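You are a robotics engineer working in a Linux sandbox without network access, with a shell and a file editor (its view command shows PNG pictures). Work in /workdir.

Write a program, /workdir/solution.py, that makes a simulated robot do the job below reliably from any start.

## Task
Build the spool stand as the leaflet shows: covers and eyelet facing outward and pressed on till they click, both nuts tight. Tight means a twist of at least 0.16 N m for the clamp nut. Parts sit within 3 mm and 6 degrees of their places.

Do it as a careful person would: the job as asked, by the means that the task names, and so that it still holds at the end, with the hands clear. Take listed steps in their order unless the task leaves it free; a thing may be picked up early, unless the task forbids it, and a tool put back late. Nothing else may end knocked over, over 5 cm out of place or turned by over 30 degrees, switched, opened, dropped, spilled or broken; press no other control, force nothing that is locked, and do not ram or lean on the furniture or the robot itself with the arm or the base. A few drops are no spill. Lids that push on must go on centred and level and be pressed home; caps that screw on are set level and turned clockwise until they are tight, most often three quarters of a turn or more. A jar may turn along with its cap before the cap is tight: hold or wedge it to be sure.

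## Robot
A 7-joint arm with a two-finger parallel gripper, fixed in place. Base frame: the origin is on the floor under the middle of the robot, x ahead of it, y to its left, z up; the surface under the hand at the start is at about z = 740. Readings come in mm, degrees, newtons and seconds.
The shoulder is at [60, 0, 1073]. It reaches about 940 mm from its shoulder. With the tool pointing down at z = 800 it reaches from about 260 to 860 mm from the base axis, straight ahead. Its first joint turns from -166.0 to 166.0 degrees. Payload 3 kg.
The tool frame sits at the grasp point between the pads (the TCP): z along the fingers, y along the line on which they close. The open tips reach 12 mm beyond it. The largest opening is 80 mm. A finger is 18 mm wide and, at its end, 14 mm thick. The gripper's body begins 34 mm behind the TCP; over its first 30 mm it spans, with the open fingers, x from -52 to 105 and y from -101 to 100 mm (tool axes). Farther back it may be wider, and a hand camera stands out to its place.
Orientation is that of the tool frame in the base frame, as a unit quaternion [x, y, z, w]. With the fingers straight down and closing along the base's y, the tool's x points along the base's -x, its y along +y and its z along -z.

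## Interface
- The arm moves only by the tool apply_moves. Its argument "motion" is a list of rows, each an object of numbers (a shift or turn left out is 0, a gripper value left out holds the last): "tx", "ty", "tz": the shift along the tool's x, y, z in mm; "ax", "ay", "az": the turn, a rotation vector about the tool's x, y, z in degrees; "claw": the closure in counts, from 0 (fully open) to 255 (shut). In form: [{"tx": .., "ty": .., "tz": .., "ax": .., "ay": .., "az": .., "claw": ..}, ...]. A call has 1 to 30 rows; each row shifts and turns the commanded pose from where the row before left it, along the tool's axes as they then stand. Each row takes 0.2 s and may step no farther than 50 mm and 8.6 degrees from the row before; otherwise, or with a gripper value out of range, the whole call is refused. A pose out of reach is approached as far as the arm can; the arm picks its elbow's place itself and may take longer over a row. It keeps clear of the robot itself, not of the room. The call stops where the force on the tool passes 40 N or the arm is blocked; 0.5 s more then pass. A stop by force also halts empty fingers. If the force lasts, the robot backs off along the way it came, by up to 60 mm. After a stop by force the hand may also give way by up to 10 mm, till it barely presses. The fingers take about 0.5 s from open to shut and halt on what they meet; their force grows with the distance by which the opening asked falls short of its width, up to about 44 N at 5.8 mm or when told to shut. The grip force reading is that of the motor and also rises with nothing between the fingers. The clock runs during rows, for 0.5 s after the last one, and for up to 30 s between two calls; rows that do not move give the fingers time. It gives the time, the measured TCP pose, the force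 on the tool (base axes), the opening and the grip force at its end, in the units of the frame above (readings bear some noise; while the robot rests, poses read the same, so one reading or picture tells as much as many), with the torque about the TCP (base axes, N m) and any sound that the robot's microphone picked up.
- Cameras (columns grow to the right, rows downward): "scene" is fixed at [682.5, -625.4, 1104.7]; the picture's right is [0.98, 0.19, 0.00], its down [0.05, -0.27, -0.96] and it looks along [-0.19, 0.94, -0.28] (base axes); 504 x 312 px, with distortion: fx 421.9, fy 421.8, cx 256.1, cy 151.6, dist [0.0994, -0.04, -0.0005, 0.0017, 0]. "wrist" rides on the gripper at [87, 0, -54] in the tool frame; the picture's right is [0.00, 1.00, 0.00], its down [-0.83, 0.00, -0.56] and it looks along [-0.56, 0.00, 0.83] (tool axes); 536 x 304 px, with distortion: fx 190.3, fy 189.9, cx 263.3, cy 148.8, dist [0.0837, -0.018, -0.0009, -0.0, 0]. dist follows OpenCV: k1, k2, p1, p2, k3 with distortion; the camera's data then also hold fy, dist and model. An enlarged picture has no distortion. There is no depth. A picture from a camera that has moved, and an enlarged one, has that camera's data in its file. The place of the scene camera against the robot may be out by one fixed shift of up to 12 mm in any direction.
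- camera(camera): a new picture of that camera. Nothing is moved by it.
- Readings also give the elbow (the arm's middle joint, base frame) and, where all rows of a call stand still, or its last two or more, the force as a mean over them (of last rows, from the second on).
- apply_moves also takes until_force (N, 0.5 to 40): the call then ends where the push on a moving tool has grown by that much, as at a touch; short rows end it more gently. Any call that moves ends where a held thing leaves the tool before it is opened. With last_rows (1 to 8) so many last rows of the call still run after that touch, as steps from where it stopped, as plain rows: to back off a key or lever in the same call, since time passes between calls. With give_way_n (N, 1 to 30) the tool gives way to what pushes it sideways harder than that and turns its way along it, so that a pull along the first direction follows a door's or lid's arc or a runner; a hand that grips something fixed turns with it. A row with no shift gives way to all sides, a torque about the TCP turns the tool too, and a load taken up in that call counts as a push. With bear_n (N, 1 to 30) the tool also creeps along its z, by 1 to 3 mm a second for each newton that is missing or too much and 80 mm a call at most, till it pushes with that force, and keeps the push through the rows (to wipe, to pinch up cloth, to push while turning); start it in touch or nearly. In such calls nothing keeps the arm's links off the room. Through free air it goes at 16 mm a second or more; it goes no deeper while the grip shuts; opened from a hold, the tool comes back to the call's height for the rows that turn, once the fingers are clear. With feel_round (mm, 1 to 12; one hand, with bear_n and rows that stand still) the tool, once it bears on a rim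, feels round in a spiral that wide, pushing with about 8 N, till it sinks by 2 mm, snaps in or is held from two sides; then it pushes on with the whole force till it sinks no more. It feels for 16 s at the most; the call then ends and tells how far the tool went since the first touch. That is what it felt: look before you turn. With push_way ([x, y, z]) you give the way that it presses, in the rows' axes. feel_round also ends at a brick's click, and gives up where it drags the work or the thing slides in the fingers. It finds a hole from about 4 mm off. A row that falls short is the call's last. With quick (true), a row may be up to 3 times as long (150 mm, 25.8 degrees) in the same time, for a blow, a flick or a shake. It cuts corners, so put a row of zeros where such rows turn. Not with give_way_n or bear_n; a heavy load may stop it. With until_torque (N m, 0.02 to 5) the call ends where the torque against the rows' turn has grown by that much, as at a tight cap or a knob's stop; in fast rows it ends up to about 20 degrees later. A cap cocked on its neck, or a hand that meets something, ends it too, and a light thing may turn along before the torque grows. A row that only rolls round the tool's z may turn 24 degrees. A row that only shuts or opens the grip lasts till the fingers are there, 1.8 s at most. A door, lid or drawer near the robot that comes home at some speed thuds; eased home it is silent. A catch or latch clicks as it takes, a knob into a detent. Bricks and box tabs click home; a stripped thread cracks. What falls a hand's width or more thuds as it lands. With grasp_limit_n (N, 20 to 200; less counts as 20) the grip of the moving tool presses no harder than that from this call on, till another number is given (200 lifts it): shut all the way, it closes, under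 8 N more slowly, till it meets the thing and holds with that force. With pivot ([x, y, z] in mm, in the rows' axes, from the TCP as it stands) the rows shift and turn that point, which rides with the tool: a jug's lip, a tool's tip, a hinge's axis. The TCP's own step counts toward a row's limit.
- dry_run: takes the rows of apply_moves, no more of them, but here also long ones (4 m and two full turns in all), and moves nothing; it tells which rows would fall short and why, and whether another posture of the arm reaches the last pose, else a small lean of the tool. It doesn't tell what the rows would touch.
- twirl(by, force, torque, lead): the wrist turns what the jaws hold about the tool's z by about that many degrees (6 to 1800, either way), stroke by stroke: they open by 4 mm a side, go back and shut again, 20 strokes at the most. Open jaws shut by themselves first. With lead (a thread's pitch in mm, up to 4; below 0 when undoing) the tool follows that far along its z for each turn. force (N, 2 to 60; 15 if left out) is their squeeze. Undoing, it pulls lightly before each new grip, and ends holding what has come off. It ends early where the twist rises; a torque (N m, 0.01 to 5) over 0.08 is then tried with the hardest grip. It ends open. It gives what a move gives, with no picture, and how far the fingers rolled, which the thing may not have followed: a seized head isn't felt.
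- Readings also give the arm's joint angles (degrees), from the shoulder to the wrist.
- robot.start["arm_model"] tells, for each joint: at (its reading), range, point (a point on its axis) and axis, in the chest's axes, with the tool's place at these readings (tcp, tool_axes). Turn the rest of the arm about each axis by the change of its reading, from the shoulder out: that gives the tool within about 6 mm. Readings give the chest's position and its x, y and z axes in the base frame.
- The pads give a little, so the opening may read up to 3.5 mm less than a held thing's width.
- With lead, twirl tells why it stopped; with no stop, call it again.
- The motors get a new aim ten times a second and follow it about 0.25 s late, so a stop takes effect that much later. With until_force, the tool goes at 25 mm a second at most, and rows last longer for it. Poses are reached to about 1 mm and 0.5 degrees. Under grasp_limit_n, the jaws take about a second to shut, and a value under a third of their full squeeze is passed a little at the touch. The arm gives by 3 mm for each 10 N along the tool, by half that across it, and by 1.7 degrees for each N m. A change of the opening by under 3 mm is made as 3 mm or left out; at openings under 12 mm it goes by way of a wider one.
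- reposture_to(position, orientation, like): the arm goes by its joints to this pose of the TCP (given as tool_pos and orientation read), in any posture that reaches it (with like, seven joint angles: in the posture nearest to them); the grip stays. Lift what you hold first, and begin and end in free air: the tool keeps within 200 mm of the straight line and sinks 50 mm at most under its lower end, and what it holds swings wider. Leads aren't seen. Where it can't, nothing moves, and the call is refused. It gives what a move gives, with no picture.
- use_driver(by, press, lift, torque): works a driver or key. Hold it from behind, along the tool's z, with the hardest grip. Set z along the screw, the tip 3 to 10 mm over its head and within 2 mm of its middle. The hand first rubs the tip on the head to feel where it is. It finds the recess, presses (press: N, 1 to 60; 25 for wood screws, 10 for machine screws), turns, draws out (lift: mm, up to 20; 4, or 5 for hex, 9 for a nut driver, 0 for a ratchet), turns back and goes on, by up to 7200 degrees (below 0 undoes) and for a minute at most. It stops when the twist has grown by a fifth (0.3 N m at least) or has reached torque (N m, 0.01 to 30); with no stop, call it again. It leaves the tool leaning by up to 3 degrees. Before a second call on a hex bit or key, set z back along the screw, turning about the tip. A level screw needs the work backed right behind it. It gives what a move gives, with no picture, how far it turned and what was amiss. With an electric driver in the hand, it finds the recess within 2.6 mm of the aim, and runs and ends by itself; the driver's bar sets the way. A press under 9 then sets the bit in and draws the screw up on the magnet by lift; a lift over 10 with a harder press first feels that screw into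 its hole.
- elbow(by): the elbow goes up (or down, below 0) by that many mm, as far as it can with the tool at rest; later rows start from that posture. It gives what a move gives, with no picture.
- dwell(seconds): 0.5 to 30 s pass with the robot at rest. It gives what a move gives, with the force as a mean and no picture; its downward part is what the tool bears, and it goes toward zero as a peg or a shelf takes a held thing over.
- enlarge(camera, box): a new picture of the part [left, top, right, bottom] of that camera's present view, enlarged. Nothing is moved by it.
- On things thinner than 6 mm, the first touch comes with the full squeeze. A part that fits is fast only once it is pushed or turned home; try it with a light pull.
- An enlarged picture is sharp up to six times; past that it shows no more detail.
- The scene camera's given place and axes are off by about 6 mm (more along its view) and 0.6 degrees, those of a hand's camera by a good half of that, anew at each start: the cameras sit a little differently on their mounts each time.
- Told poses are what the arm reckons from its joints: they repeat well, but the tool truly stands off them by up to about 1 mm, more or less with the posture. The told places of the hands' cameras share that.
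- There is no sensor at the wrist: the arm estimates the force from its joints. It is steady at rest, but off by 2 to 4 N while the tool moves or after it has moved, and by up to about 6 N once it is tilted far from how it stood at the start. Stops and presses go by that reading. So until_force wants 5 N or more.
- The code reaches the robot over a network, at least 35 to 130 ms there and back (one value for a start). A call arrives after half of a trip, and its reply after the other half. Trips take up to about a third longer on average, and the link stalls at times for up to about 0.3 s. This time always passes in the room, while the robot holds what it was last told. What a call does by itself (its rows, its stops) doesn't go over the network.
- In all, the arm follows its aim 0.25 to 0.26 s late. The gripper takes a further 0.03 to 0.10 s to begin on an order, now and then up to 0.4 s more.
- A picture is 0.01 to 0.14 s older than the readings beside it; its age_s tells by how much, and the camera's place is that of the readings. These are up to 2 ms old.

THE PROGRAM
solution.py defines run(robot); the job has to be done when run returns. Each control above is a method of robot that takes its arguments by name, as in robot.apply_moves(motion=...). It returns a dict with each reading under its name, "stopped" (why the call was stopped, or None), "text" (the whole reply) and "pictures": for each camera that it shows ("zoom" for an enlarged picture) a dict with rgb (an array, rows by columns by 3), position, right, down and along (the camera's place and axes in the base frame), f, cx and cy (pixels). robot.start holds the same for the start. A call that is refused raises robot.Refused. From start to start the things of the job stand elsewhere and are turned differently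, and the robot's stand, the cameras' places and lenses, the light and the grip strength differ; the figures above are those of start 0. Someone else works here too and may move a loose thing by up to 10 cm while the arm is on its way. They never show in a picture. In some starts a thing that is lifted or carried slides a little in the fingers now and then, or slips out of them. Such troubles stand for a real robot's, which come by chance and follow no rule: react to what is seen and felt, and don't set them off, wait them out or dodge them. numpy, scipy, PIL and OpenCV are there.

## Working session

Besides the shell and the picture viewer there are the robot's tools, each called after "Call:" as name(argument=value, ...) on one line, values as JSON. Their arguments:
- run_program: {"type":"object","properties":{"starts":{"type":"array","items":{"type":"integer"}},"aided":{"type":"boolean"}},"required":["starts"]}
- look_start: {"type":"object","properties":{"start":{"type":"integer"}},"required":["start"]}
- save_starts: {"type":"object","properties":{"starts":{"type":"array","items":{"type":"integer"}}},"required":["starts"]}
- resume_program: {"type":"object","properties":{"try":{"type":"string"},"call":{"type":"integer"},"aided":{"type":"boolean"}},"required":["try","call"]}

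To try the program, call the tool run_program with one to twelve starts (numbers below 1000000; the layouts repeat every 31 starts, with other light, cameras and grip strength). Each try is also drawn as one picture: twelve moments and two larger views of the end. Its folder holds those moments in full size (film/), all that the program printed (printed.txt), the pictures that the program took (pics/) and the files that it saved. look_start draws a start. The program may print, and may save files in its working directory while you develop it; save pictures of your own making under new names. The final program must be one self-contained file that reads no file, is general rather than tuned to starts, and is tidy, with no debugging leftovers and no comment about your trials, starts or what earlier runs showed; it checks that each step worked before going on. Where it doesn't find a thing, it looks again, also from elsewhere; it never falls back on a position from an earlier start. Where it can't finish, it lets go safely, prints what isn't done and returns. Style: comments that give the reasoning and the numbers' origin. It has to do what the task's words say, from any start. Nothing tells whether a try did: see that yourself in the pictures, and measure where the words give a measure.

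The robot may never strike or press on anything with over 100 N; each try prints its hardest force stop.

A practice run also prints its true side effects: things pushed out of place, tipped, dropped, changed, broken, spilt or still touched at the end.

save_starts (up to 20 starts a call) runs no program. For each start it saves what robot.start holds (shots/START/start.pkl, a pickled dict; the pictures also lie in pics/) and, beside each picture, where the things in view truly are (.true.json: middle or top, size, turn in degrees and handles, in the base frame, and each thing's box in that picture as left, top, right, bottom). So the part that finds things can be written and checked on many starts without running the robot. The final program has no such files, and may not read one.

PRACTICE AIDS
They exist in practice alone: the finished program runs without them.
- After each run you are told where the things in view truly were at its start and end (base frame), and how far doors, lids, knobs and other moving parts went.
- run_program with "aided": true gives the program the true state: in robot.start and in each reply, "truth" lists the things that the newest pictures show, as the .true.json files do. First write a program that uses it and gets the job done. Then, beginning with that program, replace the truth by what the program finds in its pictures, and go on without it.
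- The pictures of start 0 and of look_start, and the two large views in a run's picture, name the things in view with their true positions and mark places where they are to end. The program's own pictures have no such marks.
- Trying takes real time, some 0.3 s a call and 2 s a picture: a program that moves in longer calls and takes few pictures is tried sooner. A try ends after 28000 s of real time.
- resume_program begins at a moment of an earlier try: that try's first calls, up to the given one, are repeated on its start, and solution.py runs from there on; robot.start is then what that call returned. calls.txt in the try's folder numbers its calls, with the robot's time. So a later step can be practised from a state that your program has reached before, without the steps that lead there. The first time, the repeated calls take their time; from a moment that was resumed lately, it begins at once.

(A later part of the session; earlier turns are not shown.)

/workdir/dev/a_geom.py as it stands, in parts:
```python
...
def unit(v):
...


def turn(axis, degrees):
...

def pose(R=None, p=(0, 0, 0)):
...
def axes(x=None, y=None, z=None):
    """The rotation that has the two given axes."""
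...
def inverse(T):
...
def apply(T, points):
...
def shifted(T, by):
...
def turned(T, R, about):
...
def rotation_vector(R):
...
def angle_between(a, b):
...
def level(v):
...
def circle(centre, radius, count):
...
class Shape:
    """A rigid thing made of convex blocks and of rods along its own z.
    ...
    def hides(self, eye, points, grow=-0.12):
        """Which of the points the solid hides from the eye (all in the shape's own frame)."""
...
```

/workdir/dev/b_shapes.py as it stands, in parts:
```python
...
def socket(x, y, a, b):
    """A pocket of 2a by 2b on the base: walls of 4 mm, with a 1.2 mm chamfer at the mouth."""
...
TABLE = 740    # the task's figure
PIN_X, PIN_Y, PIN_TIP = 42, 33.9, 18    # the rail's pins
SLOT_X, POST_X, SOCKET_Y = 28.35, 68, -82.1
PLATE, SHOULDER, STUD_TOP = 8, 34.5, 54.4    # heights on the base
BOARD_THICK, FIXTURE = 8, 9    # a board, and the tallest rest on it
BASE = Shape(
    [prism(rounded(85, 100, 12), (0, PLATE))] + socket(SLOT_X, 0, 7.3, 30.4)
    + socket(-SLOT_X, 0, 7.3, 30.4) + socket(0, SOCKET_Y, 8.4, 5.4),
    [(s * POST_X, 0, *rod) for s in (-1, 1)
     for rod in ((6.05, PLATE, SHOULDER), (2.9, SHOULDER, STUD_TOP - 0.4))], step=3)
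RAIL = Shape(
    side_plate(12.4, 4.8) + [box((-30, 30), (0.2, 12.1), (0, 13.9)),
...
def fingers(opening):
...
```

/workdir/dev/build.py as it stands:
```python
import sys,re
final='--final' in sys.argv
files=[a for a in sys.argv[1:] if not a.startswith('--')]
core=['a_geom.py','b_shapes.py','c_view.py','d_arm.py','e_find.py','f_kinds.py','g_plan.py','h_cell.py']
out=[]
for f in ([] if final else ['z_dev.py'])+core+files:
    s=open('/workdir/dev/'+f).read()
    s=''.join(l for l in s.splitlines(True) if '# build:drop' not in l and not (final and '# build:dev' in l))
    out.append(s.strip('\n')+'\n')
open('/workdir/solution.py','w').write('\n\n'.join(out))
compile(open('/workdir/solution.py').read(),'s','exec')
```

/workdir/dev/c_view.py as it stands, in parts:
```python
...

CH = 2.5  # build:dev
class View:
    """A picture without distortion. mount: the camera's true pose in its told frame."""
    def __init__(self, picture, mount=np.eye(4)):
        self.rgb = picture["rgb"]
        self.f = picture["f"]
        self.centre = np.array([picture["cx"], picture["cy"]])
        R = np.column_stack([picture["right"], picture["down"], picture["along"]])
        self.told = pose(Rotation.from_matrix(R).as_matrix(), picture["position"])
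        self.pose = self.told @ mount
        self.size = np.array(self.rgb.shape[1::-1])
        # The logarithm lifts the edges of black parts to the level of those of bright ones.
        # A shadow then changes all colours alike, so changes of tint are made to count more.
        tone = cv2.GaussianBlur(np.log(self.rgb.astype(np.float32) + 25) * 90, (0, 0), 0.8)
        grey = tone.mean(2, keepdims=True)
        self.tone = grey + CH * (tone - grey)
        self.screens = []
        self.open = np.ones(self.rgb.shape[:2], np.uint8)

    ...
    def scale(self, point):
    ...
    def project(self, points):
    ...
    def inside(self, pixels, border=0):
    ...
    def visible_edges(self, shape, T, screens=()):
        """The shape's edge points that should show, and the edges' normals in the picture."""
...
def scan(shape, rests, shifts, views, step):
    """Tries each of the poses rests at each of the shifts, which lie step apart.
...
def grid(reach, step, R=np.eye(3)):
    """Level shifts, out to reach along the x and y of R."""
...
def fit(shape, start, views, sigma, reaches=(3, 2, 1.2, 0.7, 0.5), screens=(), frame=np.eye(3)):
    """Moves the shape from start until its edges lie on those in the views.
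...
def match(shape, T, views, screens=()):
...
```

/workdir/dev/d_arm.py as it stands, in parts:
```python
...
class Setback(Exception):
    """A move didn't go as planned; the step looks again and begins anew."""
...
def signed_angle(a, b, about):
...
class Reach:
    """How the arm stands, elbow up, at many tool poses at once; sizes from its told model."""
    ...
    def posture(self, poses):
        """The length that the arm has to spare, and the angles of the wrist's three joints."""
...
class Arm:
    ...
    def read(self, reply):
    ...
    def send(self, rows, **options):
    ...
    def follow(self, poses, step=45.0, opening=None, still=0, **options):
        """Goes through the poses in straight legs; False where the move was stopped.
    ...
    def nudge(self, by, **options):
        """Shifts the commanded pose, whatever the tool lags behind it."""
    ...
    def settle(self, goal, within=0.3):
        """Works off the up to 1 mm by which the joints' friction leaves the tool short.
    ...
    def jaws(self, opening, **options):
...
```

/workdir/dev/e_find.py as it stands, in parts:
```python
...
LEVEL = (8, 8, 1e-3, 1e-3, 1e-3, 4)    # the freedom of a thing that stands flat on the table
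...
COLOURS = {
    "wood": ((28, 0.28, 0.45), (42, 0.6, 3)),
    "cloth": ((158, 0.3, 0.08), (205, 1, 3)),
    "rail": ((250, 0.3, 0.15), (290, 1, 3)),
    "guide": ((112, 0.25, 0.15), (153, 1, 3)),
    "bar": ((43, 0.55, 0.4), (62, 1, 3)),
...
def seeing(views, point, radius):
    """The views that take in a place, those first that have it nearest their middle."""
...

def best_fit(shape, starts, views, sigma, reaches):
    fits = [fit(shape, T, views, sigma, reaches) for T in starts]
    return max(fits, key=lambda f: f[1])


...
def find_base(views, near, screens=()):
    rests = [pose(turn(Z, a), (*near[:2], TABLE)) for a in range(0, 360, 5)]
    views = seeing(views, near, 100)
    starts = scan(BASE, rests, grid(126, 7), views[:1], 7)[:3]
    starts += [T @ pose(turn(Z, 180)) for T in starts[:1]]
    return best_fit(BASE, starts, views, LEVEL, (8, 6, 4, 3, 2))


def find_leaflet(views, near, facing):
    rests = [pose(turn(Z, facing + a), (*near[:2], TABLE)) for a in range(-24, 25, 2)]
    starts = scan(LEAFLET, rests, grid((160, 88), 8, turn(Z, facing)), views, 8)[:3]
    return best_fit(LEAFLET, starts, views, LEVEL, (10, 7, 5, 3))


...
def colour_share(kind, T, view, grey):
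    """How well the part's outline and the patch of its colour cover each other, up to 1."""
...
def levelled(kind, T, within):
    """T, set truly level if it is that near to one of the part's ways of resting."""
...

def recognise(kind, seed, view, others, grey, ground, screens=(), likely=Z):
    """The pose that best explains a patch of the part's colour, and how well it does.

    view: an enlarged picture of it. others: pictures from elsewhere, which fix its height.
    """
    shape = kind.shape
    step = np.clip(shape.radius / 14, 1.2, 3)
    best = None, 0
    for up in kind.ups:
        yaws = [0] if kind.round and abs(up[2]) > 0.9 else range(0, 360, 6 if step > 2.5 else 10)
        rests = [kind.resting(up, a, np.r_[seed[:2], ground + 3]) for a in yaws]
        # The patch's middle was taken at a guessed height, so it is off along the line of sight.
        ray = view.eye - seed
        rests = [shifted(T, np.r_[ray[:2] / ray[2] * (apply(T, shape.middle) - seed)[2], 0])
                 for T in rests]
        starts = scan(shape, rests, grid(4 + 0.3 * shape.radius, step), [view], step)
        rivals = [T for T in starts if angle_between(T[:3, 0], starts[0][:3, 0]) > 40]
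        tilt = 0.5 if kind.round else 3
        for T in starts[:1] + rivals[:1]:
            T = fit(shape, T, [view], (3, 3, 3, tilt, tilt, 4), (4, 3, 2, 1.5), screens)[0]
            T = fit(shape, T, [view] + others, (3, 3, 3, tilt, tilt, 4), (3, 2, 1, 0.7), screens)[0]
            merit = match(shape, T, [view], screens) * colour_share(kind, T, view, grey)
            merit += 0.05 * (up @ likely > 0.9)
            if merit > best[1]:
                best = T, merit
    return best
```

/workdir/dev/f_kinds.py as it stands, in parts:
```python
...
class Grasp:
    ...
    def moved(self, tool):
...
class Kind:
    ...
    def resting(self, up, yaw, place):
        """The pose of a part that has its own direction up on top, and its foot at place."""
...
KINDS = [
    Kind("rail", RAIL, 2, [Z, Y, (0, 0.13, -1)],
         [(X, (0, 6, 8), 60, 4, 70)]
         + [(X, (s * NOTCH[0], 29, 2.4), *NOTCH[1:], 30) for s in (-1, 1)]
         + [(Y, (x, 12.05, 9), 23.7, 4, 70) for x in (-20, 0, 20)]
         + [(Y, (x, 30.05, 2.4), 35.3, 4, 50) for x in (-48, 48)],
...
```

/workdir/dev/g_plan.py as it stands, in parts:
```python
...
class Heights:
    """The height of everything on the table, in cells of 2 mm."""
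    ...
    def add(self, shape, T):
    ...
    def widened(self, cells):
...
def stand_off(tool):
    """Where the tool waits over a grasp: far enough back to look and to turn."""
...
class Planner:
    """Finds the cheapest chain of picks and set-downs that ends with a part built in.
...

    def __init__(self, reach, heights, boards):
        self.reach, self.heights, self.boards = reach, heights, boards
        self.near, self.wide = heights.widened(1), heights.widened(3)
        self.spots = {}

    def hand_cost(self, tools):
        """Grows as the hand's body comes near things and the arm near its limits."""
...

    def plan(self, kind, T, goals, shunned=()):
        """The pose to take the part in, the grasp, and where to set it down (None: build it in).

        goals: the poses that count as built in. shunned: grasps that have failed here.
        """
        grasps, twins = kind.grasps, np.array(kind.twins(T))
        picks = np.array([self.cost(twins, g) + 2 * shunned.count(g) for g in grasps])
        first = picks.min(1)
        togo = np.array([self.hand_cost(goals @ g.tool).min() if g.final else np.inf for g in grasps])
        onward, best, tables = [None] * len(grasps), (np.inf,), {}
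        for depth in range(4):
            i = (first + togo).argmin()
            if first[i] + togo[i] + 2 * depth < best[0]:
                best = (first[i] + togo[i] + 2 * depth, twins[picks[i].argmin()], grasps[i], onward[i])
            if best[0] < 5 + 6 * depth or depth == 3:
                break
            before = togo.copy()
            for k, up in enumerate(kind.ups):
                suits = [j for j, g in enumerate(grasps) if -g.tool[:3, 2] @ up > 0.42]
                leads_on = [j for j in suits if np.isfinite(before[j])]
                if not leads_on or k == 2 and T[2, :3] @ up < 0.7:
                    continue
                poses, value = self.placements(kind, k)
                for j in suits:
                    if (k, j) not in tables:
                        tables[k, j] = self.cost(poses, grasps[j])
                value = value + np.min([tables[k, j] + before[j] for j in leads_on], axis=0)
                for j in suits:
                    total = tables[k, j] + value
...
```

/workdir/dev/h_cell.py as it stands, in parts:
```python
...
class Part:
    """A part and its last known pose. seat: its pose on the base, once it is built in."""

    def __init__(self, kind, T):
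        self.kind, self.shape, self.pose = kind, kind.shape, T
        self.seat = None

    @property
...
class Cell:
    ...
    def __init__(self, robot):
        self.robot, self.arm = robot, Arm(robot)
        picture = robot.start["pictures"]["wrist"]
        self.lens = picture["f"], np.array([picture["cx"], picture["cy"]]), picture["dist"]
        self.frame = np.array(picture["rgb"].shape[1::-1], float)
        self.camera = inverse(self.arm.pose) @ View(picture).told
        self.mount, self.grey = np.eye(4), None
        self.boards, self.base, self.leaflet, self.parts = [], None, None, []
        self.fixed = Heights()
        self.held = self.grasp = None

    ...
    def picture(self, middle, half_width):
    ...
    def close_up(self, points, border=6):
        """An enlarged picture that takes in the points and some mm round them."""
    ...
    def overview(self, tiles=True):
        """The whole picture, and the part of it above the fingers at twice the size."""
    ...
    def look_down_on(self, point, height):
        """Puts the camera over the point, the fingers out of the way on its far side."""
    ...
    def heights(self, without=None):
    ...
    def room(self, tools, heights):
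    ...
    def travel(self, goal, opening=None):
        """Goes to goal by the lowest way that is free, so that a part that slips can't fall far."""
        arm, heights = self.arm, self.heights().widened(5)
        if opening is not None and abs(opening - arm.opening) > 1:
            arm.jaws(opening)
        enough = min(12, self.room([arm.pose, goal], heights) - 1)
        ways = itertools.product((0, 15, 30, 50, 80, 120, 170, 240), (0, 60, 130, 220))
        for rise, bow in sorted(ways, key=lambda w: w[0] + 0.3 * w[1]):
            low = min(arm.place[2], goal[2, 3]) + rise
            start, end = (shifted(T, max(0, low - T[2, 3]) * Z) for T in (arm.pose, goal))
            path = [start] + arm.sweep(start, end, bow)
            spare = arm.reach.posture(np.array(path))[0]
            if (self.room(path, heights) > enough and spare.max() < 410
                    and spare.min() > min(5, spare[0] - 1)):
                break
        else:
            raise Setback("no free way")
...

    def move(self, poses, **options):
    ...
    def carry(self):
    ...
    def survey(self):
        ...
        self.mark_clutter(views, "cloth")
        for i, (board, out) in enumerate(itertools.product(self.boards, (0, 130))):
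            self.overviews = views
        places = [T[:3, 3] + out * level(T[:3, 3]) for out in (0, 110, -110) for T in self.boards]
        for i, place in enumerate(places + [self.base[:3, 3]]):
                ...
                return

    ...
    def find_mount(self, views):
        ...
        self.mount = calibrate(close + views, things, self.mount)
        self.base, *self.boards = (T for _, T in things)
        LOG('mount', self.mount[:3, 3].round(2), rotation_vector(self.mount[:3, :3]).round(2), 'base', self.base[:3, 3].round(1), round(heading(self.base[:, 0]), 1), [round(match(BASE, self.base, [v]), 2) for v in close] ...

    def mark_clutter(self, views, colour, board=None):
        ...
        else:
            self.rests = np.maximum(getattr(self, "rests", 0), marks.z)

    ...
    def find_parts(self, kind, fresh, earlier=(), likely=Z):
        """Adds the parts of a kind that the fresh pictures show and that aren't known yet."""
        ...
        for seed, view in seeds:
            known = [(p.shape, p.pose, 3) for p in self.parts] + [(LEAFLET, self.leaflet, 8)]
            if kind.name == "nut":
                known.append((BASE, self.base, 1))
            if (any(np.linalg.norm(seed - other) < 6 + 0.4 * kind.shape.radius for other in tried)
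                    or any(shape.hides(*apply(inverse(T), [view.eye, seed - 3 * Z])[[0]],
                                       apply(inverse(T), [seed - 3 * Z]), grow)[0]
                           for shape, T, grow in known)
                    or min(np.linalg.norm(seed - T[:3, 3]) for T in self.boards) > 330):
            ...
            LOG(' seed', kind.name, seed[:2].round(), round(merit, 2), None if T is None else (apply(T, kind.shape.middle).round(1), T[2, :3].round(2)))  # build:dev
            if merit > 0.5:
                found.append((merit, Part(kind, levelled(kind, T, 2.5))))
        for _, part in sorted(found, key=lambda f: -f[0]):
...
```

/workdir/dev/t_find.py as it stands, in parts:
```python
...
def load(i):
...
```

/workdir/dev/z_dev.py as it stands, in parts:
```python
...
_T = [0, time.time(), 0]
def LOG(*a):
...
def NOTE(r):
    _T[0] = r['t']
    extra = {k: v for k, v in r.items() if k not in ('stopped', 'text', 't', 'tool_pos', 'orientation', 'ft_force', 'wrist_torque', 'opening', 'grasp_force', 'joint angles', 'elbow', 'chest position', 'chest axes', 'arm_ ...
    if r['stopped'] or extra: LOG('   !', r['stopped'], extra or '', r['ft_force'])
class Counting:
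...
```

```bash
cd /workdir/dev; python3 - <<'E'
s=open('c_view.py').read()
s=s.replace("CH = 2.5  # build:dev\n","").replace("CH * (tone","2.5 * (tone")
open('c_view.py','w').write(s)

s=open('e_find.py').read()
i=s.index('def recognise')
s=s[:i]+'''def fit_resting(kind, T, views, screens=(), span=5):
    """Follows a part that lies within span of T. It is taken as level unless a tilt fits better."""
    shape, centre = kind.shape, apply(T, kind.shape.middle)
    yaws = [0] if kind.round and abs(T[2, 2]) > 0.7 else np.arange(-2, 3) * min(4, 80 / shape.radius)
    T = scan(shape, [turned(T, turn(Z, a), centre) for a in yaws], grid(span, span / 8),
             views[:1], span / 8)[0]
    flat, centre, reaches = levelled(kind, T, 25), apply(T, shape.middle), (2, 1.5, 1, 0.7, 0.5)
    best = fit(shape, flat, views, (2, 2, 1.5, 0.02, 0.02, 2), reaches, screens)
    if best[1] < 0.85:
        starts = [T] + [turned(flat, turn(axis, a), centre)
                        for axis in (level(T[:3, 0]), np.cross(Z, level(T[:3, 0]))) for a in (-6, 6)]
        tilted = best_fit(shape, starts, views, (2, 2, 2, 2, 2, 2), (3,) + reaches, screens)
        if tilted[1] > best[1] + (0.15 if kind.round else 0.07):
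            best = tilted
    return kind.twins(best[0])[0], best[1]


def recognise(kind, seed, view, others, grey, ground, screens=(), likely=Z):
    """The pose that best explains a patch of the part's colour, and how well it does.

    view: an enlarged picture of it. others: pictures from elsewhere, which fix its height.
    """
    shape = kind.shape
    step = np.clip(shape.radius / 14, 1.2, 3)
    best = None, 0
    for up in kind.ups:
        yaws = [0] if kind.round and abs(up[2]) > 0.9 else range(0, 360, 6 if step > 2.5 else 10)
        rests = [kind.resting(up, a, np.r_[seed[:2], ground + 2]) for a in yaws]
        # The patch's middle was taken at a guessed height, so it is off along the line of sight.
        ray = view.eye - seed
        rests = [shifted(T, np.r_[ray[:2] / ray[2] * (apply(T, shape.middle) - seed)[2], 0])
                 for T in rests]
        starts = scan(shape, rests, grid(4 + 0.3 * shape.radius, step), [view], step)
        rivals = [T for T in starts if angle_between(T[:3, 0], starts[0][:3, 0]) > 40]
        for T in starts[:1] + rivals[:1]:
            T = fit(shape, T, [view] + others, (3, 3, 3, 0.02, 0.02, 4), (4, 3, 2, 1.5), screens)[0]
            if colour_share(kind, T, view, grey) > 0.6:
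                T = fit_resting(kind, T, [view] + others, screens, 3)[0]
            merit = match(shape, T, [view], screens) * colour_share(kind, T, view, grey)
            merit += 0.05 * (up @ likely > 0.9)
            if merit > best[1]:
                best = T, merit
    return best
'''
s=s.replace('''def best_fit(shape, starts, views, sigma, reaches):
    fits = [fit(shape, T, views, sigma, reaches) for T in starts]''','''def best_fit(shape, starts, views, sigma, reaches, screens=()):
    fits = [fit(shape, T, views, sigma, reaches, screens) for T in starts]''')
s=s.replace('''def find_leaflet''','''def base_way_round(T, views):
    """Only the guide's socket tells the base's two ends apart."""
    return max((T, T @ pose(turn(Z, 180))), key=lambda P: match(SOCKET, P, views, [(BASE, P, -0.1)]))


def find_leaflet''')
s=s.replace('''    starts += [T @ pose(turn(Z, 180)) for T in starts[:1]]
    return best_fit(BASE, starts, views, LEVEL, (8, 6, 4, 3, 2))''','''    T, quality = best_fit(BASE, starts, views, LEVEL, (8, 6, 4, 3, 2), screens)
    return base_way_round(T, views), quality''')
open('e_find.py','w').write(s)
s=open('b_shapes.py').read()
s=s.replace("RAIL = Shape(","SOCKET = Shape(socket(0, SOCKET_Y, 8.4, 5.4))\nRAIL = Shape(")
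open('b_shapes.py','w').write(s)

s=open('h_cell.py').read()
s=s.replace('''    def __init__(self, kind, T):
        self.kind, self.shape, self.pose = kind, kind.shape, T
        self.seat = None
''','''    def __init__(self, kind, T, views=()):
        self.kind, self.shape, self.pose, self.views = kind, kind.shape, T, list(views)
        self.seat, self.shunned = None, []
''')
s=s.replace('''        self.fixed = Heights()
        self.held''','''        self.fixed, self.rests = Heights(), Heights()
        self.held''')
s=s.replace('''        enough = min(12, self.room([arm.pose, goal], heights) - 1)
''','').replace("> enough and","> 10 and")
s=s.replace('''        for i, (board, out) in enumerate(itertools.product(self.boards, (0, 130))):
            self.overviews = views
''','')
s=s.replace('''        self.base, *self.boards = (T for _, T in things)
''','''        self.base, *self.boards = (T for _, T in things)
        self.base = base_way_round(self.base, close)
''')
s=s.replace('''            self.rests = np.maximum(getattr(self, "rests", 0), marks.z)''','''            self.rests.z = np.maximum(self.rests.z, marks.z * (TABLE + BOARD_THICK + FIXTURE))''')
s=s.replace('''                known.append((BASE, self.base, 1))''','''                known.append((BASE, self.base, 6))''')
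s=s.replace('''                    or any(shape.hides(*apply(inverse(T), [view.eye, seed - 3 * Z])[[0]],
                                       apply(inverse(T), [seed - 3 * Z]), grow)[0]
                           for shape, T, grow in known)''','''                    or any(shape.hides(apply(inverse(T), view.eye), apply(inverse(T), [seed]), grow)[0]
                           for shape, T, grow in known)''')
s=s.replace("known = [(p.shape, p.pose, 3) for p in self.parts]","known = [(p.shape, p.pose, 4) for p in self.parts]")
s=s.replace('''            if merit > 0.5:
                found.append((merit, Part(kind, levelled(kind, T, 2.5))))''','''            # Black and white are no sure signs: a black ring on a board looks much like a nut.
            if merit > (0.45 if kind.name in COLOURS else 0.68):
                found.append((merit, Part(kind, T, [near])))''')
s+='''
    # ---- looking again

    def locate(self, part):
        """Corrects a loose part's pose from where the hand is; False if it isn't there."""
        view, screens = self.close_up(apply(part.pose, part.shape.hull), 8), self.screens(part)
        T, quality = fit_resting(part.kind, part.pose, [view], screens)
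        if part.views:
            both = fit_resting(part.kind, T, [view] + part.views, screens, 1.5)[0]
            # The newest picture has the last word, since the arm's errors change with its posture.
            both, agreed = fit(part.shape, both, [view], (1, 1, 0.1, 0.05, 0.05, 1), (0.7, 0.5), screens)
            if agreed > quality - 0.06:
                T, quality = both, agreed
        quality *= colour_share(part.kind, T, view, self.grey)
        LOG('  locate', part.kind.name, round(quality, 2), (apply(T, part.shape.middle) - part.middle).round(1), apply(T, part.shape.middle).round(1), T[2, :3].round(2))  # build:dev
        if quality < 0.35:
            return False
        part.pose, part.views = part.kind.twins(T)[0], [view] + part.views[-1:]
        return True

    def place_base(self, T):
        self.base = T
        for part in self.parts:
            if part.seat is not None:
                part.pose = T @ part.seat

    def locate_base(self, around):
        """Corrects the base's pose from where the hand is, and returns the picture."""
        view = self.close_up(circle(around, 70, 8), 0)
        start = scan(BASE, [self.base], grid(6, 0.75), [view], 0.75)[0]
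        T, quality = best_fit(BASE, [self.base, start], [view], (2, 2, 0.3, 0.1, 0.1, 1.5),
                              (2, 1.5, 1, 0.7, 0.5), self.screens())
        LOG('  base', round(quality, 2), (T[:3, 3] - self.base[:3, 3]).round(2), rotation_vector(T[:3, :3] @ self.base[:3, :3].T).round(2), round(T[2, 3], 2))  # build:dev
        if quality < 0.35:
            raise Setback("the base isn't where it was")
        self.place_base(T)
        return view

    def refresh(self, point, kind):
        """Looks over the table, first round the point, till all parts of a kind are known again."""
        places = [point] + sorted((T[:3, 3] for T in self.boards + [self.base]),
                                  key=lambda p: np.linalg.norm(p - point))
        places += [point + 90 * turn(Z, a) @ level(point) for a in (0, 120, 240)]
        earlier = []
        for place in places:
            self.look_down_on(place, 190)
            fresh = self.overview()
            self.parts = [p for p in self.parts if p.seat is not None or p is self.held
                          or not self.is_gone(p, fresh)]
            for each in KINDS:
                self.find_parts(each, fresh, earlier)
            earlier += fresh[:1]
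            if sum(p.kind is kind for p in self.parts) == kind.count:
                return

    def is_gone(self, part, views):
        for view in seeing(views, part.middle, 0):
            whole = view.inside(view.project(apply(part.pose, part.shape.hull))).all()
            if whole and len(view.visible_edges(part.shape, part.pose, self.screens(part))[0]) > 0.3 * len(part.shape.points):
                if view.scale(part.middle) * part.shape.radius > 12:
                    return colour_share(part.kind, part.pose, view, self.grey) < 0.5
        return False
'''
open('h_cell.py','w').write(s)

s=open('g_plan.py').read()
s=s.replace('''    def __init__(self, reach, heights, boards):
        self.reach, self.heights, self.boards = reach, heights, boards
        self.near, self.wide = heights.widened(1), heights.widened(3)
''','''    def __init__(self, reach, heights, rests, boards):
        self.reach, self.heights, self.boards = reach, heights, boards
        self.near, self.wide = heights.widened(1), Heights(np.maximum(heights.z, rests.z)).widened(3)
''')
s=s.replace('''    def plan(self, kind, T, goals, shunned=()):''','''    def plan(self, kind, T, goals, shunned=(), held=None):''')
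s=s.replace('''        goals: the poses that count as built in. shunned: grasps that have failed here.
        """
        grasps, twins = kind.grasps, np.array(kind.twins(T))
        picks = np.array([self.cost(twins, g) + 2 * shunned.count(g) for g in grasps])
''','''        goals: the poses that count as built in. shunned: grasps that have failed.
        held: the grasp, if the part is in the hand already.
        """
        grasps, twins = kind.grasps + [held] * bool(held), np.array(kind.twins(T))
        if held:
            picks = np.array([[0 if g is held else np.inf] for g in grasps])
        else:
            picks = np.array([self.cost(twins, g) + 2 * shunned.count(g) for g in grasps])
''')
s=s.replace("                if not leads_on or k == 2 and T[2, :3] @ up < 0.7:","                if not leads_on or k == 2 and T[2, :3] @ up < 0.5:")
open('g_plan.py','w').write(s)

s=open('z_dev.py').read()
s=s.replace("'pictures', 'truth')","'pictures', 'truth', 'mean force', \"joints allow a turn about the tool's z of\")")
open('z_dev.py','w').write(s)
s=open('build.py').read()
s=s.replace("'h_cell.py']","'h_cell.py','i_hand.py','j_job.py']")
open('build.py','w').write(s)
E
cat > i_hand.py <<'E'
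from h_cell import *  # build:drop


# ---------------------------------------------------------------- picking up and setting down

GIVE = 0.4    # mm by which the arm gives for each newton, measured by pressing on a board


class Hand(Cell):
    def planner(self, part):
        return Planner(self.arm.reach, self.heights(part), self.rests, self.boards)

    def approach(self, goal, way, legs):
        """Comes to goal along way, halting at these distances before it.

        Joints that keep turning one way lag evenly, so each leg makes up for the one before.
        """
        for left in legs:
            self.move([shifted(goal, -left * way)], step=4, until_force=9)
        miss = goal[:3, 3] - self.arm.place
        return miss - (miss @ way) * way

    def feel(self, goal, force=5, step=0.7):
        """Creeps to goal or to a touch, and takes the pressure off again. True at a touch."""
        arm, before = self.arm, self.arm.force
        way = unit(goal[:3, 3] - arm.place)
        touched = not arm.follow([goal], step=step, until_force=force)
        self.check_hold()
        LOG('  feel', touched, (goal[:3, 3] - arm.place).round(2), (arm.force - before).round(1))  # build:dev
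        push = (before - arm.force) @ way
        if push > 2:
            arm.nudge(-way * (push - 1.5) * GIVE * (0.4 + 0.6 * abs(way @ arm.pose[:3, 2])))
        self.carry()
        return touched

    def check_hold(self):
        if self.held and not -4 < self.arm.opening - self.grasp.width < 2:
            raise Setback(f"the {self.held.kind.name} isn't held")

    def pick(self, part, T, grasp):
        arm, twin = self.arm, inverse(part.pose) @ T
        self.travel(stand_off(T @ grasp.tool), grasp.opening + 14)
        before = part.middle
        if not self.locate(part):
            self.parts.remove(part)
            return self.refresh(before, part.kind)
        if np.linalg.norm(part.middle - before) > 5:
            return
        part.pose = min(part.kind.twins(part.pose),
                        key=lambda P: np.linalg.norm(rotation_vector(P[:3, :3] @ T[:3, :3].T)))
        if part.kind.round and abs(T[2, 2]) > 0.7:
            part.pose = part.pose @ pose(turn(Z, signed_angle(part.pose[:3, 0], T[:3, 0], part.pose[:3, 2])))
        tool = part.pose @ grasp.tool
        part.views = []
        part.shunned.append(grasp)
        self.move([shifted(tool, -19 * tool[:3, 2])], opening=grasp.opening)
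        miss = self.approach(tool, tool[:3, 2], (15, 11, 5, 0))
        slip = inverse(tool) @ arm.pose
        arm.jaws(0)
        LOG('  grip', round(arm.opening - grasp.width, 1), arm.reply['grasp_force'], slip[:3, 3].round(2), rotation_vector(slip[:3, :3]).round(1), arm.force, arm.joints)  # build:dev
        # The pads set the part square and midway between them; the rest of the error stays.
        slip = pose(turn(Y, rotation_vector(slip[:3, :3])[1]), slip[:3, 3] * (1, 0, 1))
        self.held, self.grasp = part, grasp.moved(grasp.tool @ slip)
        self.intended = grasp
        self.check_hold()
        self.move([shifted(arm.pose, 10 * Z)], step=4)
        self.move([shifted(arm.pose, 20 * Z)], still=1)
        self.check_hold()
        part.shunned.pop()

    def inspect(self):
        """Finds how the held part really lies in the fingers."""
        part, tool = self.held, self.arm.pose
        shape, frame = part.shape, tool[:3, :3]
        view = self.close_up(apply(part.pose, shape.hull), 7)
        T, quality = fit(shape, part.pose, [view], (0.4, 0.2, 0.4, 0.3, 0.7, 0.3), (1, 0.7, 0.5),
                         frame=frame)
        # Between flat pads it can only slide along them and turn about the closing line.
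        pads = apply(tool, 5 * Z)
        turns = np.arange(-12, 13, 3) if quality > 0.5 else np.arange(-90, 91, 4)
        rests = [turned(part.pose, turn(frame[:, 1], a), pads) for a in turns]
        starts = scan(shape, rests, grid(9, 0.9, frame[:, [0, 2, 1]]), [view], 0.9)[:3]
        slid, better = max((fit(shape, start, [view], (3, 0.3, 3, 1.5, 3, 0.3), (2, 1.5, 1, 0.7, 0.5),
                                frame=frame) for start in starts), key=lambda f: f[1])
        LOG('  inspect', round(quality, 2), round(better, 2), [(((apply(P, shape.middle) - part.middle) @ frame).round(2), (rotation_vector(P[:3, :3] @ part.pose[:3, :3].T) @ frame).round(1)) for P in (T, slid)])  # build:dev
        if better > quality + 0.1:
            T, quality = slid, better
        if quality < 0.25:
            raise Setback(f"can't make out the {part.kind.name} in the hand")
        self.grasp = self.grasp.moved(inverse(T) @ tool)
        off = inverse(self.intended.tool) @ self.grasp.tool
        if np.linalg.norm(off[:3, 3]) > 2.5 or np.linalg.norm(rotation_vector(off[:3, :3])) > 7:
            self.grasp.final = False
        self.carry()

    def let_go(self):
        """Opens just enough and draws the fingers back."""
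        arm, opening = self.arm, self.grasp.opening
        self.carry()
        self.held.views = []
        self.held = self.grasp = None
        arm.jaws(opening)
        back = -arm.pose[:3, 2]
        self.move([shifted(arm.pose, 20 * back)], step=5, until_force=10)
        self.move([shifted(arm.pose, 25 * Z)], still=1)

    def put_down(self, target):
        part = self.held
        self.travel(shifted(target @ self.grasp.tool, 28 * Z))
        self.inspect()
        if np.isinf(self.planner(part).cost(target[None], self.grasp)[0]):
            LOG('  spot no longer suits')  # build:dev
            return
        tool = target @ self.grasp.tool
        self.approach(tool, -Z, (8, 2))
        self.feel(shifted(tool, -4 * Z))
        LOG('  put', (part.pose[:3, 3] - target[:3, 3]).round(2), rotation_vector(part.pose[:3, :3] @ target[:3, :3].T).round(1), self.arm.joints)  # build:dev
        self.let_go()
        part.pose = shifted(target, (part.pose[:3, 3] - target[:3, 3]) * (1, 1, 0))

    def fetch(self, kind, goals):
        """Ends holding a part of the kind in a way that lets it be built in at one of the goals."""
        part = self.held
        for _ in range(9):
            if part not in self.parts:
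                loose = [p for p in self.parts if p.kind is kind and p.seat is None]
                if not loose:
                    raise Setback(f"no {kind.name} in sight")
                part = min(loose, key=lambda p: np.linalg.norm(p.middle - goals[0][:3, 3]))
            cost, T, grasp, onward = self.planner(part).plan(kind, part.pose, goals, part.shunned,
                                                             self.grasp)
            LOG(' plan', kind.name, round(cost, 1), 'w', grasp.width, 'tcp', grasp.tool[:3, 3].round(1), 'z', grasp.tool[:3, 2].round(2), 'cam', (T @ grasp.tool)[2, 0].round(2), 'to', None if onward is None else (onward[:3, 3].round(), onward[2, :3].round()))  # build:dev
            if not self.held:
                self.pick(part, T, grasp)
            if self.held and onward is None:
                return part
            if self.held:
                self.put_down(onward)
        raise Setback(f"no good hold on the {kind.name}")
E
cat > j_job.py <<'E'
from i_hand import *  # build:drop


# ---------------------------------------------------------------- the leaflet's steps

KIND = {kind.name: kind for kind in KINDS}


class Builder(Hand):
    def __init__(self, robot):
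        super().__init__(robot)
        self.built = {}

    def seat(self, host, local):
        return (self.base if host is None else self.built[host].pose) @ local

    def locate_host(self, host, local):
        """Looks at the base, and at the rail or guide, which have play in their sockets."""
        view = self.locate_base(self.seat(host, local)[:3, 3])
        if host is not None:
            part = self.built[host]
            T, quality = fit(part.shape, part.pose, [view], (0.4, 0.15, 0.7, 1.5, 0.5, 0.3),
                             (1.5, 1, 0.7, 0.5), self.screens(part), part.pose[:3, :3])
            LOG('  host', round(quality, 2), (apply(inverse(part.pose) @ T, local[:3, 3]) - local[:3, 3]).round(2), rotation_vector((inverse(part.pose) @ T)[:3, :3]).round(1))  # build:dev
            if quality < 0.3:
                raise Setback(f"the {part.kind.name} isn't in its place")
            part.pose, part.seat = T, inverse(self.base) @ T

    def insert(self, name, kind, host, local, way, depth, short=0.0):
        """Fetches a part and slides it along its own direction way into its seat.

        depth: how far it goes in. short: how far before the seat the fingers have to stop.
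        """
        arm = self.arm
        goals = kind.twins(self.seat(host, local))
        part = self.fetch(kind, np.array(goals))
        planner = self.planner(part)
        goal = goals[planner.hand_cost(np.array(goals) @ self.grasp.tool).argmin()]
        way = self.seat(host, local)[:3, :3] @ way
        local = local @ inverse(self.seat(host, local)) @ goal
        self.travel(shifted(goal @ self.grasp.tool, -(depth + 3) * way + 42 * Z))
        self.inspect()
        self.locate_host(host, local)
        tool = self.seat(host, local) @ self.grasp.tool
        self.approach(shifted(tool, -(depth + 3) * way), -Z, (12, 3, 0))
        arm.send([{"tz": 0}])
        self.carry()
        self.inspect()
        self.locate_host(host, local)
        tool = self.seat(host, local) @ self.grasp.tool
        arm.settle(shifted(tool, -(depth + 1.5) * way))
        LOG('  before', ((arm.place - tool[:3, 3]) @ tool[:3, :3]).round(2), rotation_vector(arm.pose[:3, :3] @ tool[:3, :3].T).round(2), arm.joints)  # build:dev
        self.feel(shifted(tool, (-short if short else 3) * way), 6)
        self.inspect()
        self.locate_host(host, local)
        left = (self.seat(host, local)[:3, 3] - part.pose[:3, 3])
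        LOG('  left', round(left @ way, 2), left.round(2))  # build:dev
        part.seat = inverse(self.base) @ part.pose
        self.built[name] = part
        return left @ way

    def squeeze(self, host, point, thick):
        """Presses a push fit home between the jaws: the stand is too light to push against."""
        arm = self.arm
        def tools():
            T = self.built[host].pose
            return np.array([pose(axes(y=s * level(T[:3, 2]), z=-Z), apply(T, point)) for s in (1, -1)])
        side = self.planner(None).hand_cost(tools()).argmin()
        self.travel(shifted(tools()[side], 50 * Z), thick + 18)
        self.locate_host(host, pose(p=point))
        self.approach(tools()[side], -Z, (10, 0))
        for opening in (thick + 6, thick + 3, thick, 0):
            arm.jaws(opening)
            LOG('  squeeze', opening, arm.opening, arm.reply['grasp_force'], arm.force, arm.clicks)  # build:dev
        arm.jaws(thick + 14)
        self.move([shifted(arm.pose, 50 * Z)], step=8, still=1)

    def steps(self):
        def rail(s):
            self.insert(("rail", s), KIND["rail"], None,
                        pose(axes(y=Z, z=s * X), (s * 21.4, 0, PLATE)), -Y, 12)
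            self.let_go()

        def bearing(s, e):
            self.insert(("bearing", s, e), KIND["bearing"], ("rail", s),
                        pose(p=(e * PIN_X, PIN_Y, 5.15)), -Z, 12.85, 2.2)
            self.let_go()

        def cover(s):
            self.insert(("cover", s), KIND["cover"], ("rail", s), pose(p=(0, 12.4, 13.25)), -Z, 4.75)
            self.let_go()
            for e in (1, -1):
                self.squeeze(("rail", s), (e * PIN_X, PIN_Y + 3, 10.4), 20.8)

        def bar():
            self.insert("bar", KIND["bar"], None, pose(p=SHOULDER * Z), -Z, STUD_TOP - SHOULDER)
            self.let_go()

        def nut(s):
            self.insert(("nut", s), KIND["nut"], None, pose(p=(s * POST_X, 0, SHOULDER + 8)), -Z, 12)
            for _ in range(3):
                reply = self.robot.twirl(by=1800, force=15, torque=0.25, lead=1)
                self.arm.read(reply)
                LOG(reply["text"])
            self.let_go()

        def guide():
            self.insert("guide", KIND["guide"], None,
                        pose(axes(y=Z, z=-Y), (0, SOCKET_Y + 5, PLATE)), -Y, 12)
            self.let_go()

        def eyelet():
            self.insert("eyelet", KIND["eyelet"], "guide", pose(p=(0, 45, 2.9)), -Z, 7.1)
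            self.let_go()
            self.squeeze("guide", (0, 48, 9.4), 18.8)

        sides = (1, -1)
        return ([(rail, s) for s in sides] + [(bearing, s, e) for s in sides for e in sides]
                + [(cover, s) for s in sides] + [(bar,)] + [(nut, s) for s in sides] + [(guide,), (eyelet,)])
E
cat > e5.py <<'E'
def dump(c,k,start):
    idx={id(p):i for i,p in enumerate(c.parts)}
    S=dict(start=start,k=k,mount=c.mount,grey=c.grey,boards=c.boards,base=c.base,leaflet=c.leaflet,parts=[(p.kind.name,p.pose,p.seat) for p in c.parts],
           built={n:idx.get(id(p)) for n,p in c.built.items()},fixed=c.fixed.z.astype(np.float16),rests=c.rests.z.astype(np.float16),camera=c.camera,lens=c.lens,frame=c.frame,call=_T[2])
    open(f'state_{k}.bin','wb').write(zlib.compress(pickle.dumps(S)))
def run(robot):
    import traceback
    robot=Counting(robot); k0=0
    if STATE:
        S=pickle.loads(zlib.decompress(base64.b64decode(STATE))); start=S['start']; _T[2]=S['call']
        robot.start={**start,**{k:v for k,v in robot.start.items() if k!='pictures'}}
        c=Builder(robot); k0=S['k']
        for n in 'mount grey boards base leaflet camera lens frame'.split(): setattr(c,n,S[n])
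        c.fixed=Heights(S['fixed'].astype(np.float32)); c.rests=Heights(S['rests'].astype(np.float32))
        for n,T,seat in S['parts']:
            c.parts.append(Part(KIND[n],T)); c.parts[-1].seat=seat
        c.built={n:c.parts[i] for n,i in S['built'].items() if i is not None}
    else:
        start={k:v for k,v in robot.start.items() if k!='pictures'}
        start['pictures']={'wrist':{**robot.start['pictures']['wrist'],'rgb':robot.start['pictures']['wrist']['rgb']*0}}
        c=Builder(robot); c.survey()
    try:
        for k,(f,*a) in list(enumerate(c.steps()))[k0:LAST]:
            c.arm.send([{'tz':0}]); dump(c,k,start); LOG('STEP',k,f.__name__,a,round(time.time()-_T[1]))
            f(*a)
        c.arm.send([{'tz':0}]); dump(c,k+1,start)
    except Exception:
        LOG(traceback.format_exc()[-600:])
E
cat > mk.py <<'E'
# mk.py LAST [run k]
import sys,base64,pickle,zlib,subprocess
last=int(sys.argv[1]); st=''
if len(sys.argv)>2:
    b=open(f'/workdir/runs/{sys.argv[2]}/state_{sys.argv[3]}.bin','rb').read(); st=base64.b64encode(b).decode()
    print('resume at call',pickle.loads(zlib.decompress(b))['call'])
open('/workdir/dev/cfg.py','w').write(f'LAST={last}\nSTATE={st!r}\n')
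subprocess.run(['python3','/workdir/dev/build.py','cfg.py','e5.py'])
E
cat > t_plan.py <<'E'
from j_job import *
import pickle,time,sys
for r in sys.argv[1:]:
    S=pickle.load(open(f'../runs/{r}/state.pkl','rb')); reach=Reach(S['start'])
    parts=[Part(KIND[n],levelled(KIND[n],T,14) if n!='rail' else T) for n,T in S['parts']]
    for p in parts: p.pose[2,3]={'bearing':752,'cover':756,'bar':754,'rail':p.pose[2,3]}.get(p.kind.name,748)
    B=S['base']; seats=dict(rail=pose(axes(y=Z,z=X),(21.4,0,8)),bar=pose(p=34.5*Z),nut=pose(p=(68,0,42.5)),guide=pose(axes(y=Z,z=-Y),(0,-77,8)))
    seats['bearing']=seats['rail']@pose(p=(42,34,5)); seats['cover']=seats['rail']@pose(p=(0,12.4,13)); seats['eyelet']=seats['guide']@pose(p=(0,45,3))
    for p in parts:
        h=Heights(S['fixed'].astype(np.float32)); h.add(BASE,B)
        for o in parts:
            if o is not p: h.add(o.shape,o.pose)
        t=time.time(); P=Planner(reach,h,Heights(S['rests'].astype(np.float32)*757),S['boards'])
        try:
            c,T,g,on=P.plan(p.kind,p.pose,np.array(p.kind.twins(B@seats[p.kind.name])))
            print(p.kind.name,round(c,1),g.width,g.tool[:3,3].round(1),g.tool[:3,2].round(2),'cam',(T@g.tool)[2,0].round(2),None if on is None else (on[:3,3].round(),on[2,:3].round()),round(time.time()-t,1))
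        except Setback as e: print(e,time.time()-t)
E
python3 t_plan.py 010_start0 010_start19 | sed 's/array//g'
```

```text
rail 16.3 60 [ 0.  11.  19.5] [ 0.   -0.45 -0.89] cam 0.41 (([194., 486., 748.]), ([-0.,  0.,  1.])) 8.6
bearing 10.1 21.8 [ 0.   4.  15.5] [ 0.   -0.59 -0.81] cam -0.59 (([708., -86., 759.]), ([0., 1., 0.])) 2.8
bearing 9.9 21.8 [ 0.   4.  11.5] [ 0.   -0.59 -0.81] cam -0.59 (([708., -86., 759.]), ([0., 1., 0.])) 2.3
cover 10.0 48.4 [32.8 26.5 11.5] [ 0.   -0.54 -0.84] cam -0.54 (([671., 200., 748.]), ([0., 1., 0.])) 5.3
nut 1.4 23.5 [ 0.   0.  16.4] [ 0.  0. -1.] cam 0.0 None 0.9
nut 4.2 23.5 [ 0.  -1.5 18. ] [ 0.    0.5  -0.87] cam 0.5 (([671., 182., 748.]), ([-0.,  0.,  1.])) 2.7
guide 6.5 23.8 [ 0.  48.5 15. ] [ 0.   -0.63 -0.78] cam 0.63 (([724., -19., 748.]), ([0., 1., 0.])) 11.2
eyelet 9.4 15.9 [ 0.   7.5 16.5] [ 0.   -0.59 -0.81] cam -0.59 (([707., -76., 756.]), ([0., 1., 0.])) 4.5
rail 19.0 23.7 [21.5 12.  21. ] [-0.26  0.   -0.97] cam -0.17 (([727., 216., 748.]), ([-0., -0.,  1.])) 4.2
bearing 9.6 21.8 [ 0.   4.  11.5] [ 0.   -0.59 -0.81] cam -0.59 (([708., -86., 759.]), ([0., 1., 0.])) 2.1
bearing 9.3 21.8 [ 0.  6. 11.] [ 0.   -0.81 -0.59] cam 0.81 (([708., -86., 759.]), ([0., 1., 0.])) 2.0
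cover 17.9 35.3 [42.  17.6 13.5] [ 0.  0. -1.] cam -0.0 (([688., 187., 748.]), ([ 0., -0.,  1.])) 3.4
bar 1.2 15.8 [ 0.   0.  13.4] [ 0.  0. -1.] cam -0.0 None 0.2
rail 12.1 60 [ 0.  14.5 20. ] [ 0.   -0.59 -0.81] cam -0.59 (([286., 597., 748.]), ([-0.,  1., -0.])) 2.9
bearing 7.1 21.8 [ 0.   4.  11.5] [ 0.   -0.59 -0.81] cam -0.59 (([256., 594., 759.]), ([-0.,  1.,  0.])) 2.3
bearing 6.7 21.8 [ 0.  6. 11.] [ 0.   -0.81 -0.59] cam 0.81 (([618., 243., 759.]), ([0., 1., 0.])) 2.5
cover 12.8 35.3 [-42.   17.6  -8.5] [-0.  0.  1.] cam 0.0 (([266., 562., 755.]), ([-0.,  0., -1.])) 4.2
nut 0.1 23.5 [ 0.   0.  16.4] [ 0.  0. -1.] cam -0.0 None 0.3
guide 4.5 23.8 [ 0.  48.5 15. ] [ 0.   -0.71 -0.71] cam 0.71 (([630., 244., 748.]), ([-0.,  1.,  0.])) 10.3
eyelet 6.3 15.9 [ 0.   7.5 16.5] [ 0.   -0.59 -0.81] cam -0.59 (([301., 595., 756.]), ([-0.,  1.,  0.])) 4.3
rail 13.7 60 [ 0.  15.5 19. ] [ 0.   -0.81 -0.59] cam 0.81 (([455., 557., 748.]), ([ 0.,  1., -0.])) 3.4
bearing 11.7 21.8 [ 0.   4.  15.5] [ 0.   -0.59 -0.81] cam -0.59 (([256., 594., 759.]), ([-0.,  1.,  0.])) 4.6
bearing 7.5 21.8 [ 0.  6. 11.] [ 0.   -0.81 -0.59] cam 0.81 (([618., 243., 759.]), ([0., 1., 0.])) 2.0
cover 16.2 35.3 [-42.   17.6  13.5] [ 0.  0. -1.] cam 0.0 (([467., 590., 748.]), ([-0., -0.,  1.])) 2.6
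bar 0.0 15.8 [ 0.   0.  13.4] [ 0.  0. -1.] cam -0.0 None 0.1
nut 0.6 23.5 [ 0.   0.  16.4] [ 0.  0. -1.] cam -0.0 None 0.3
```

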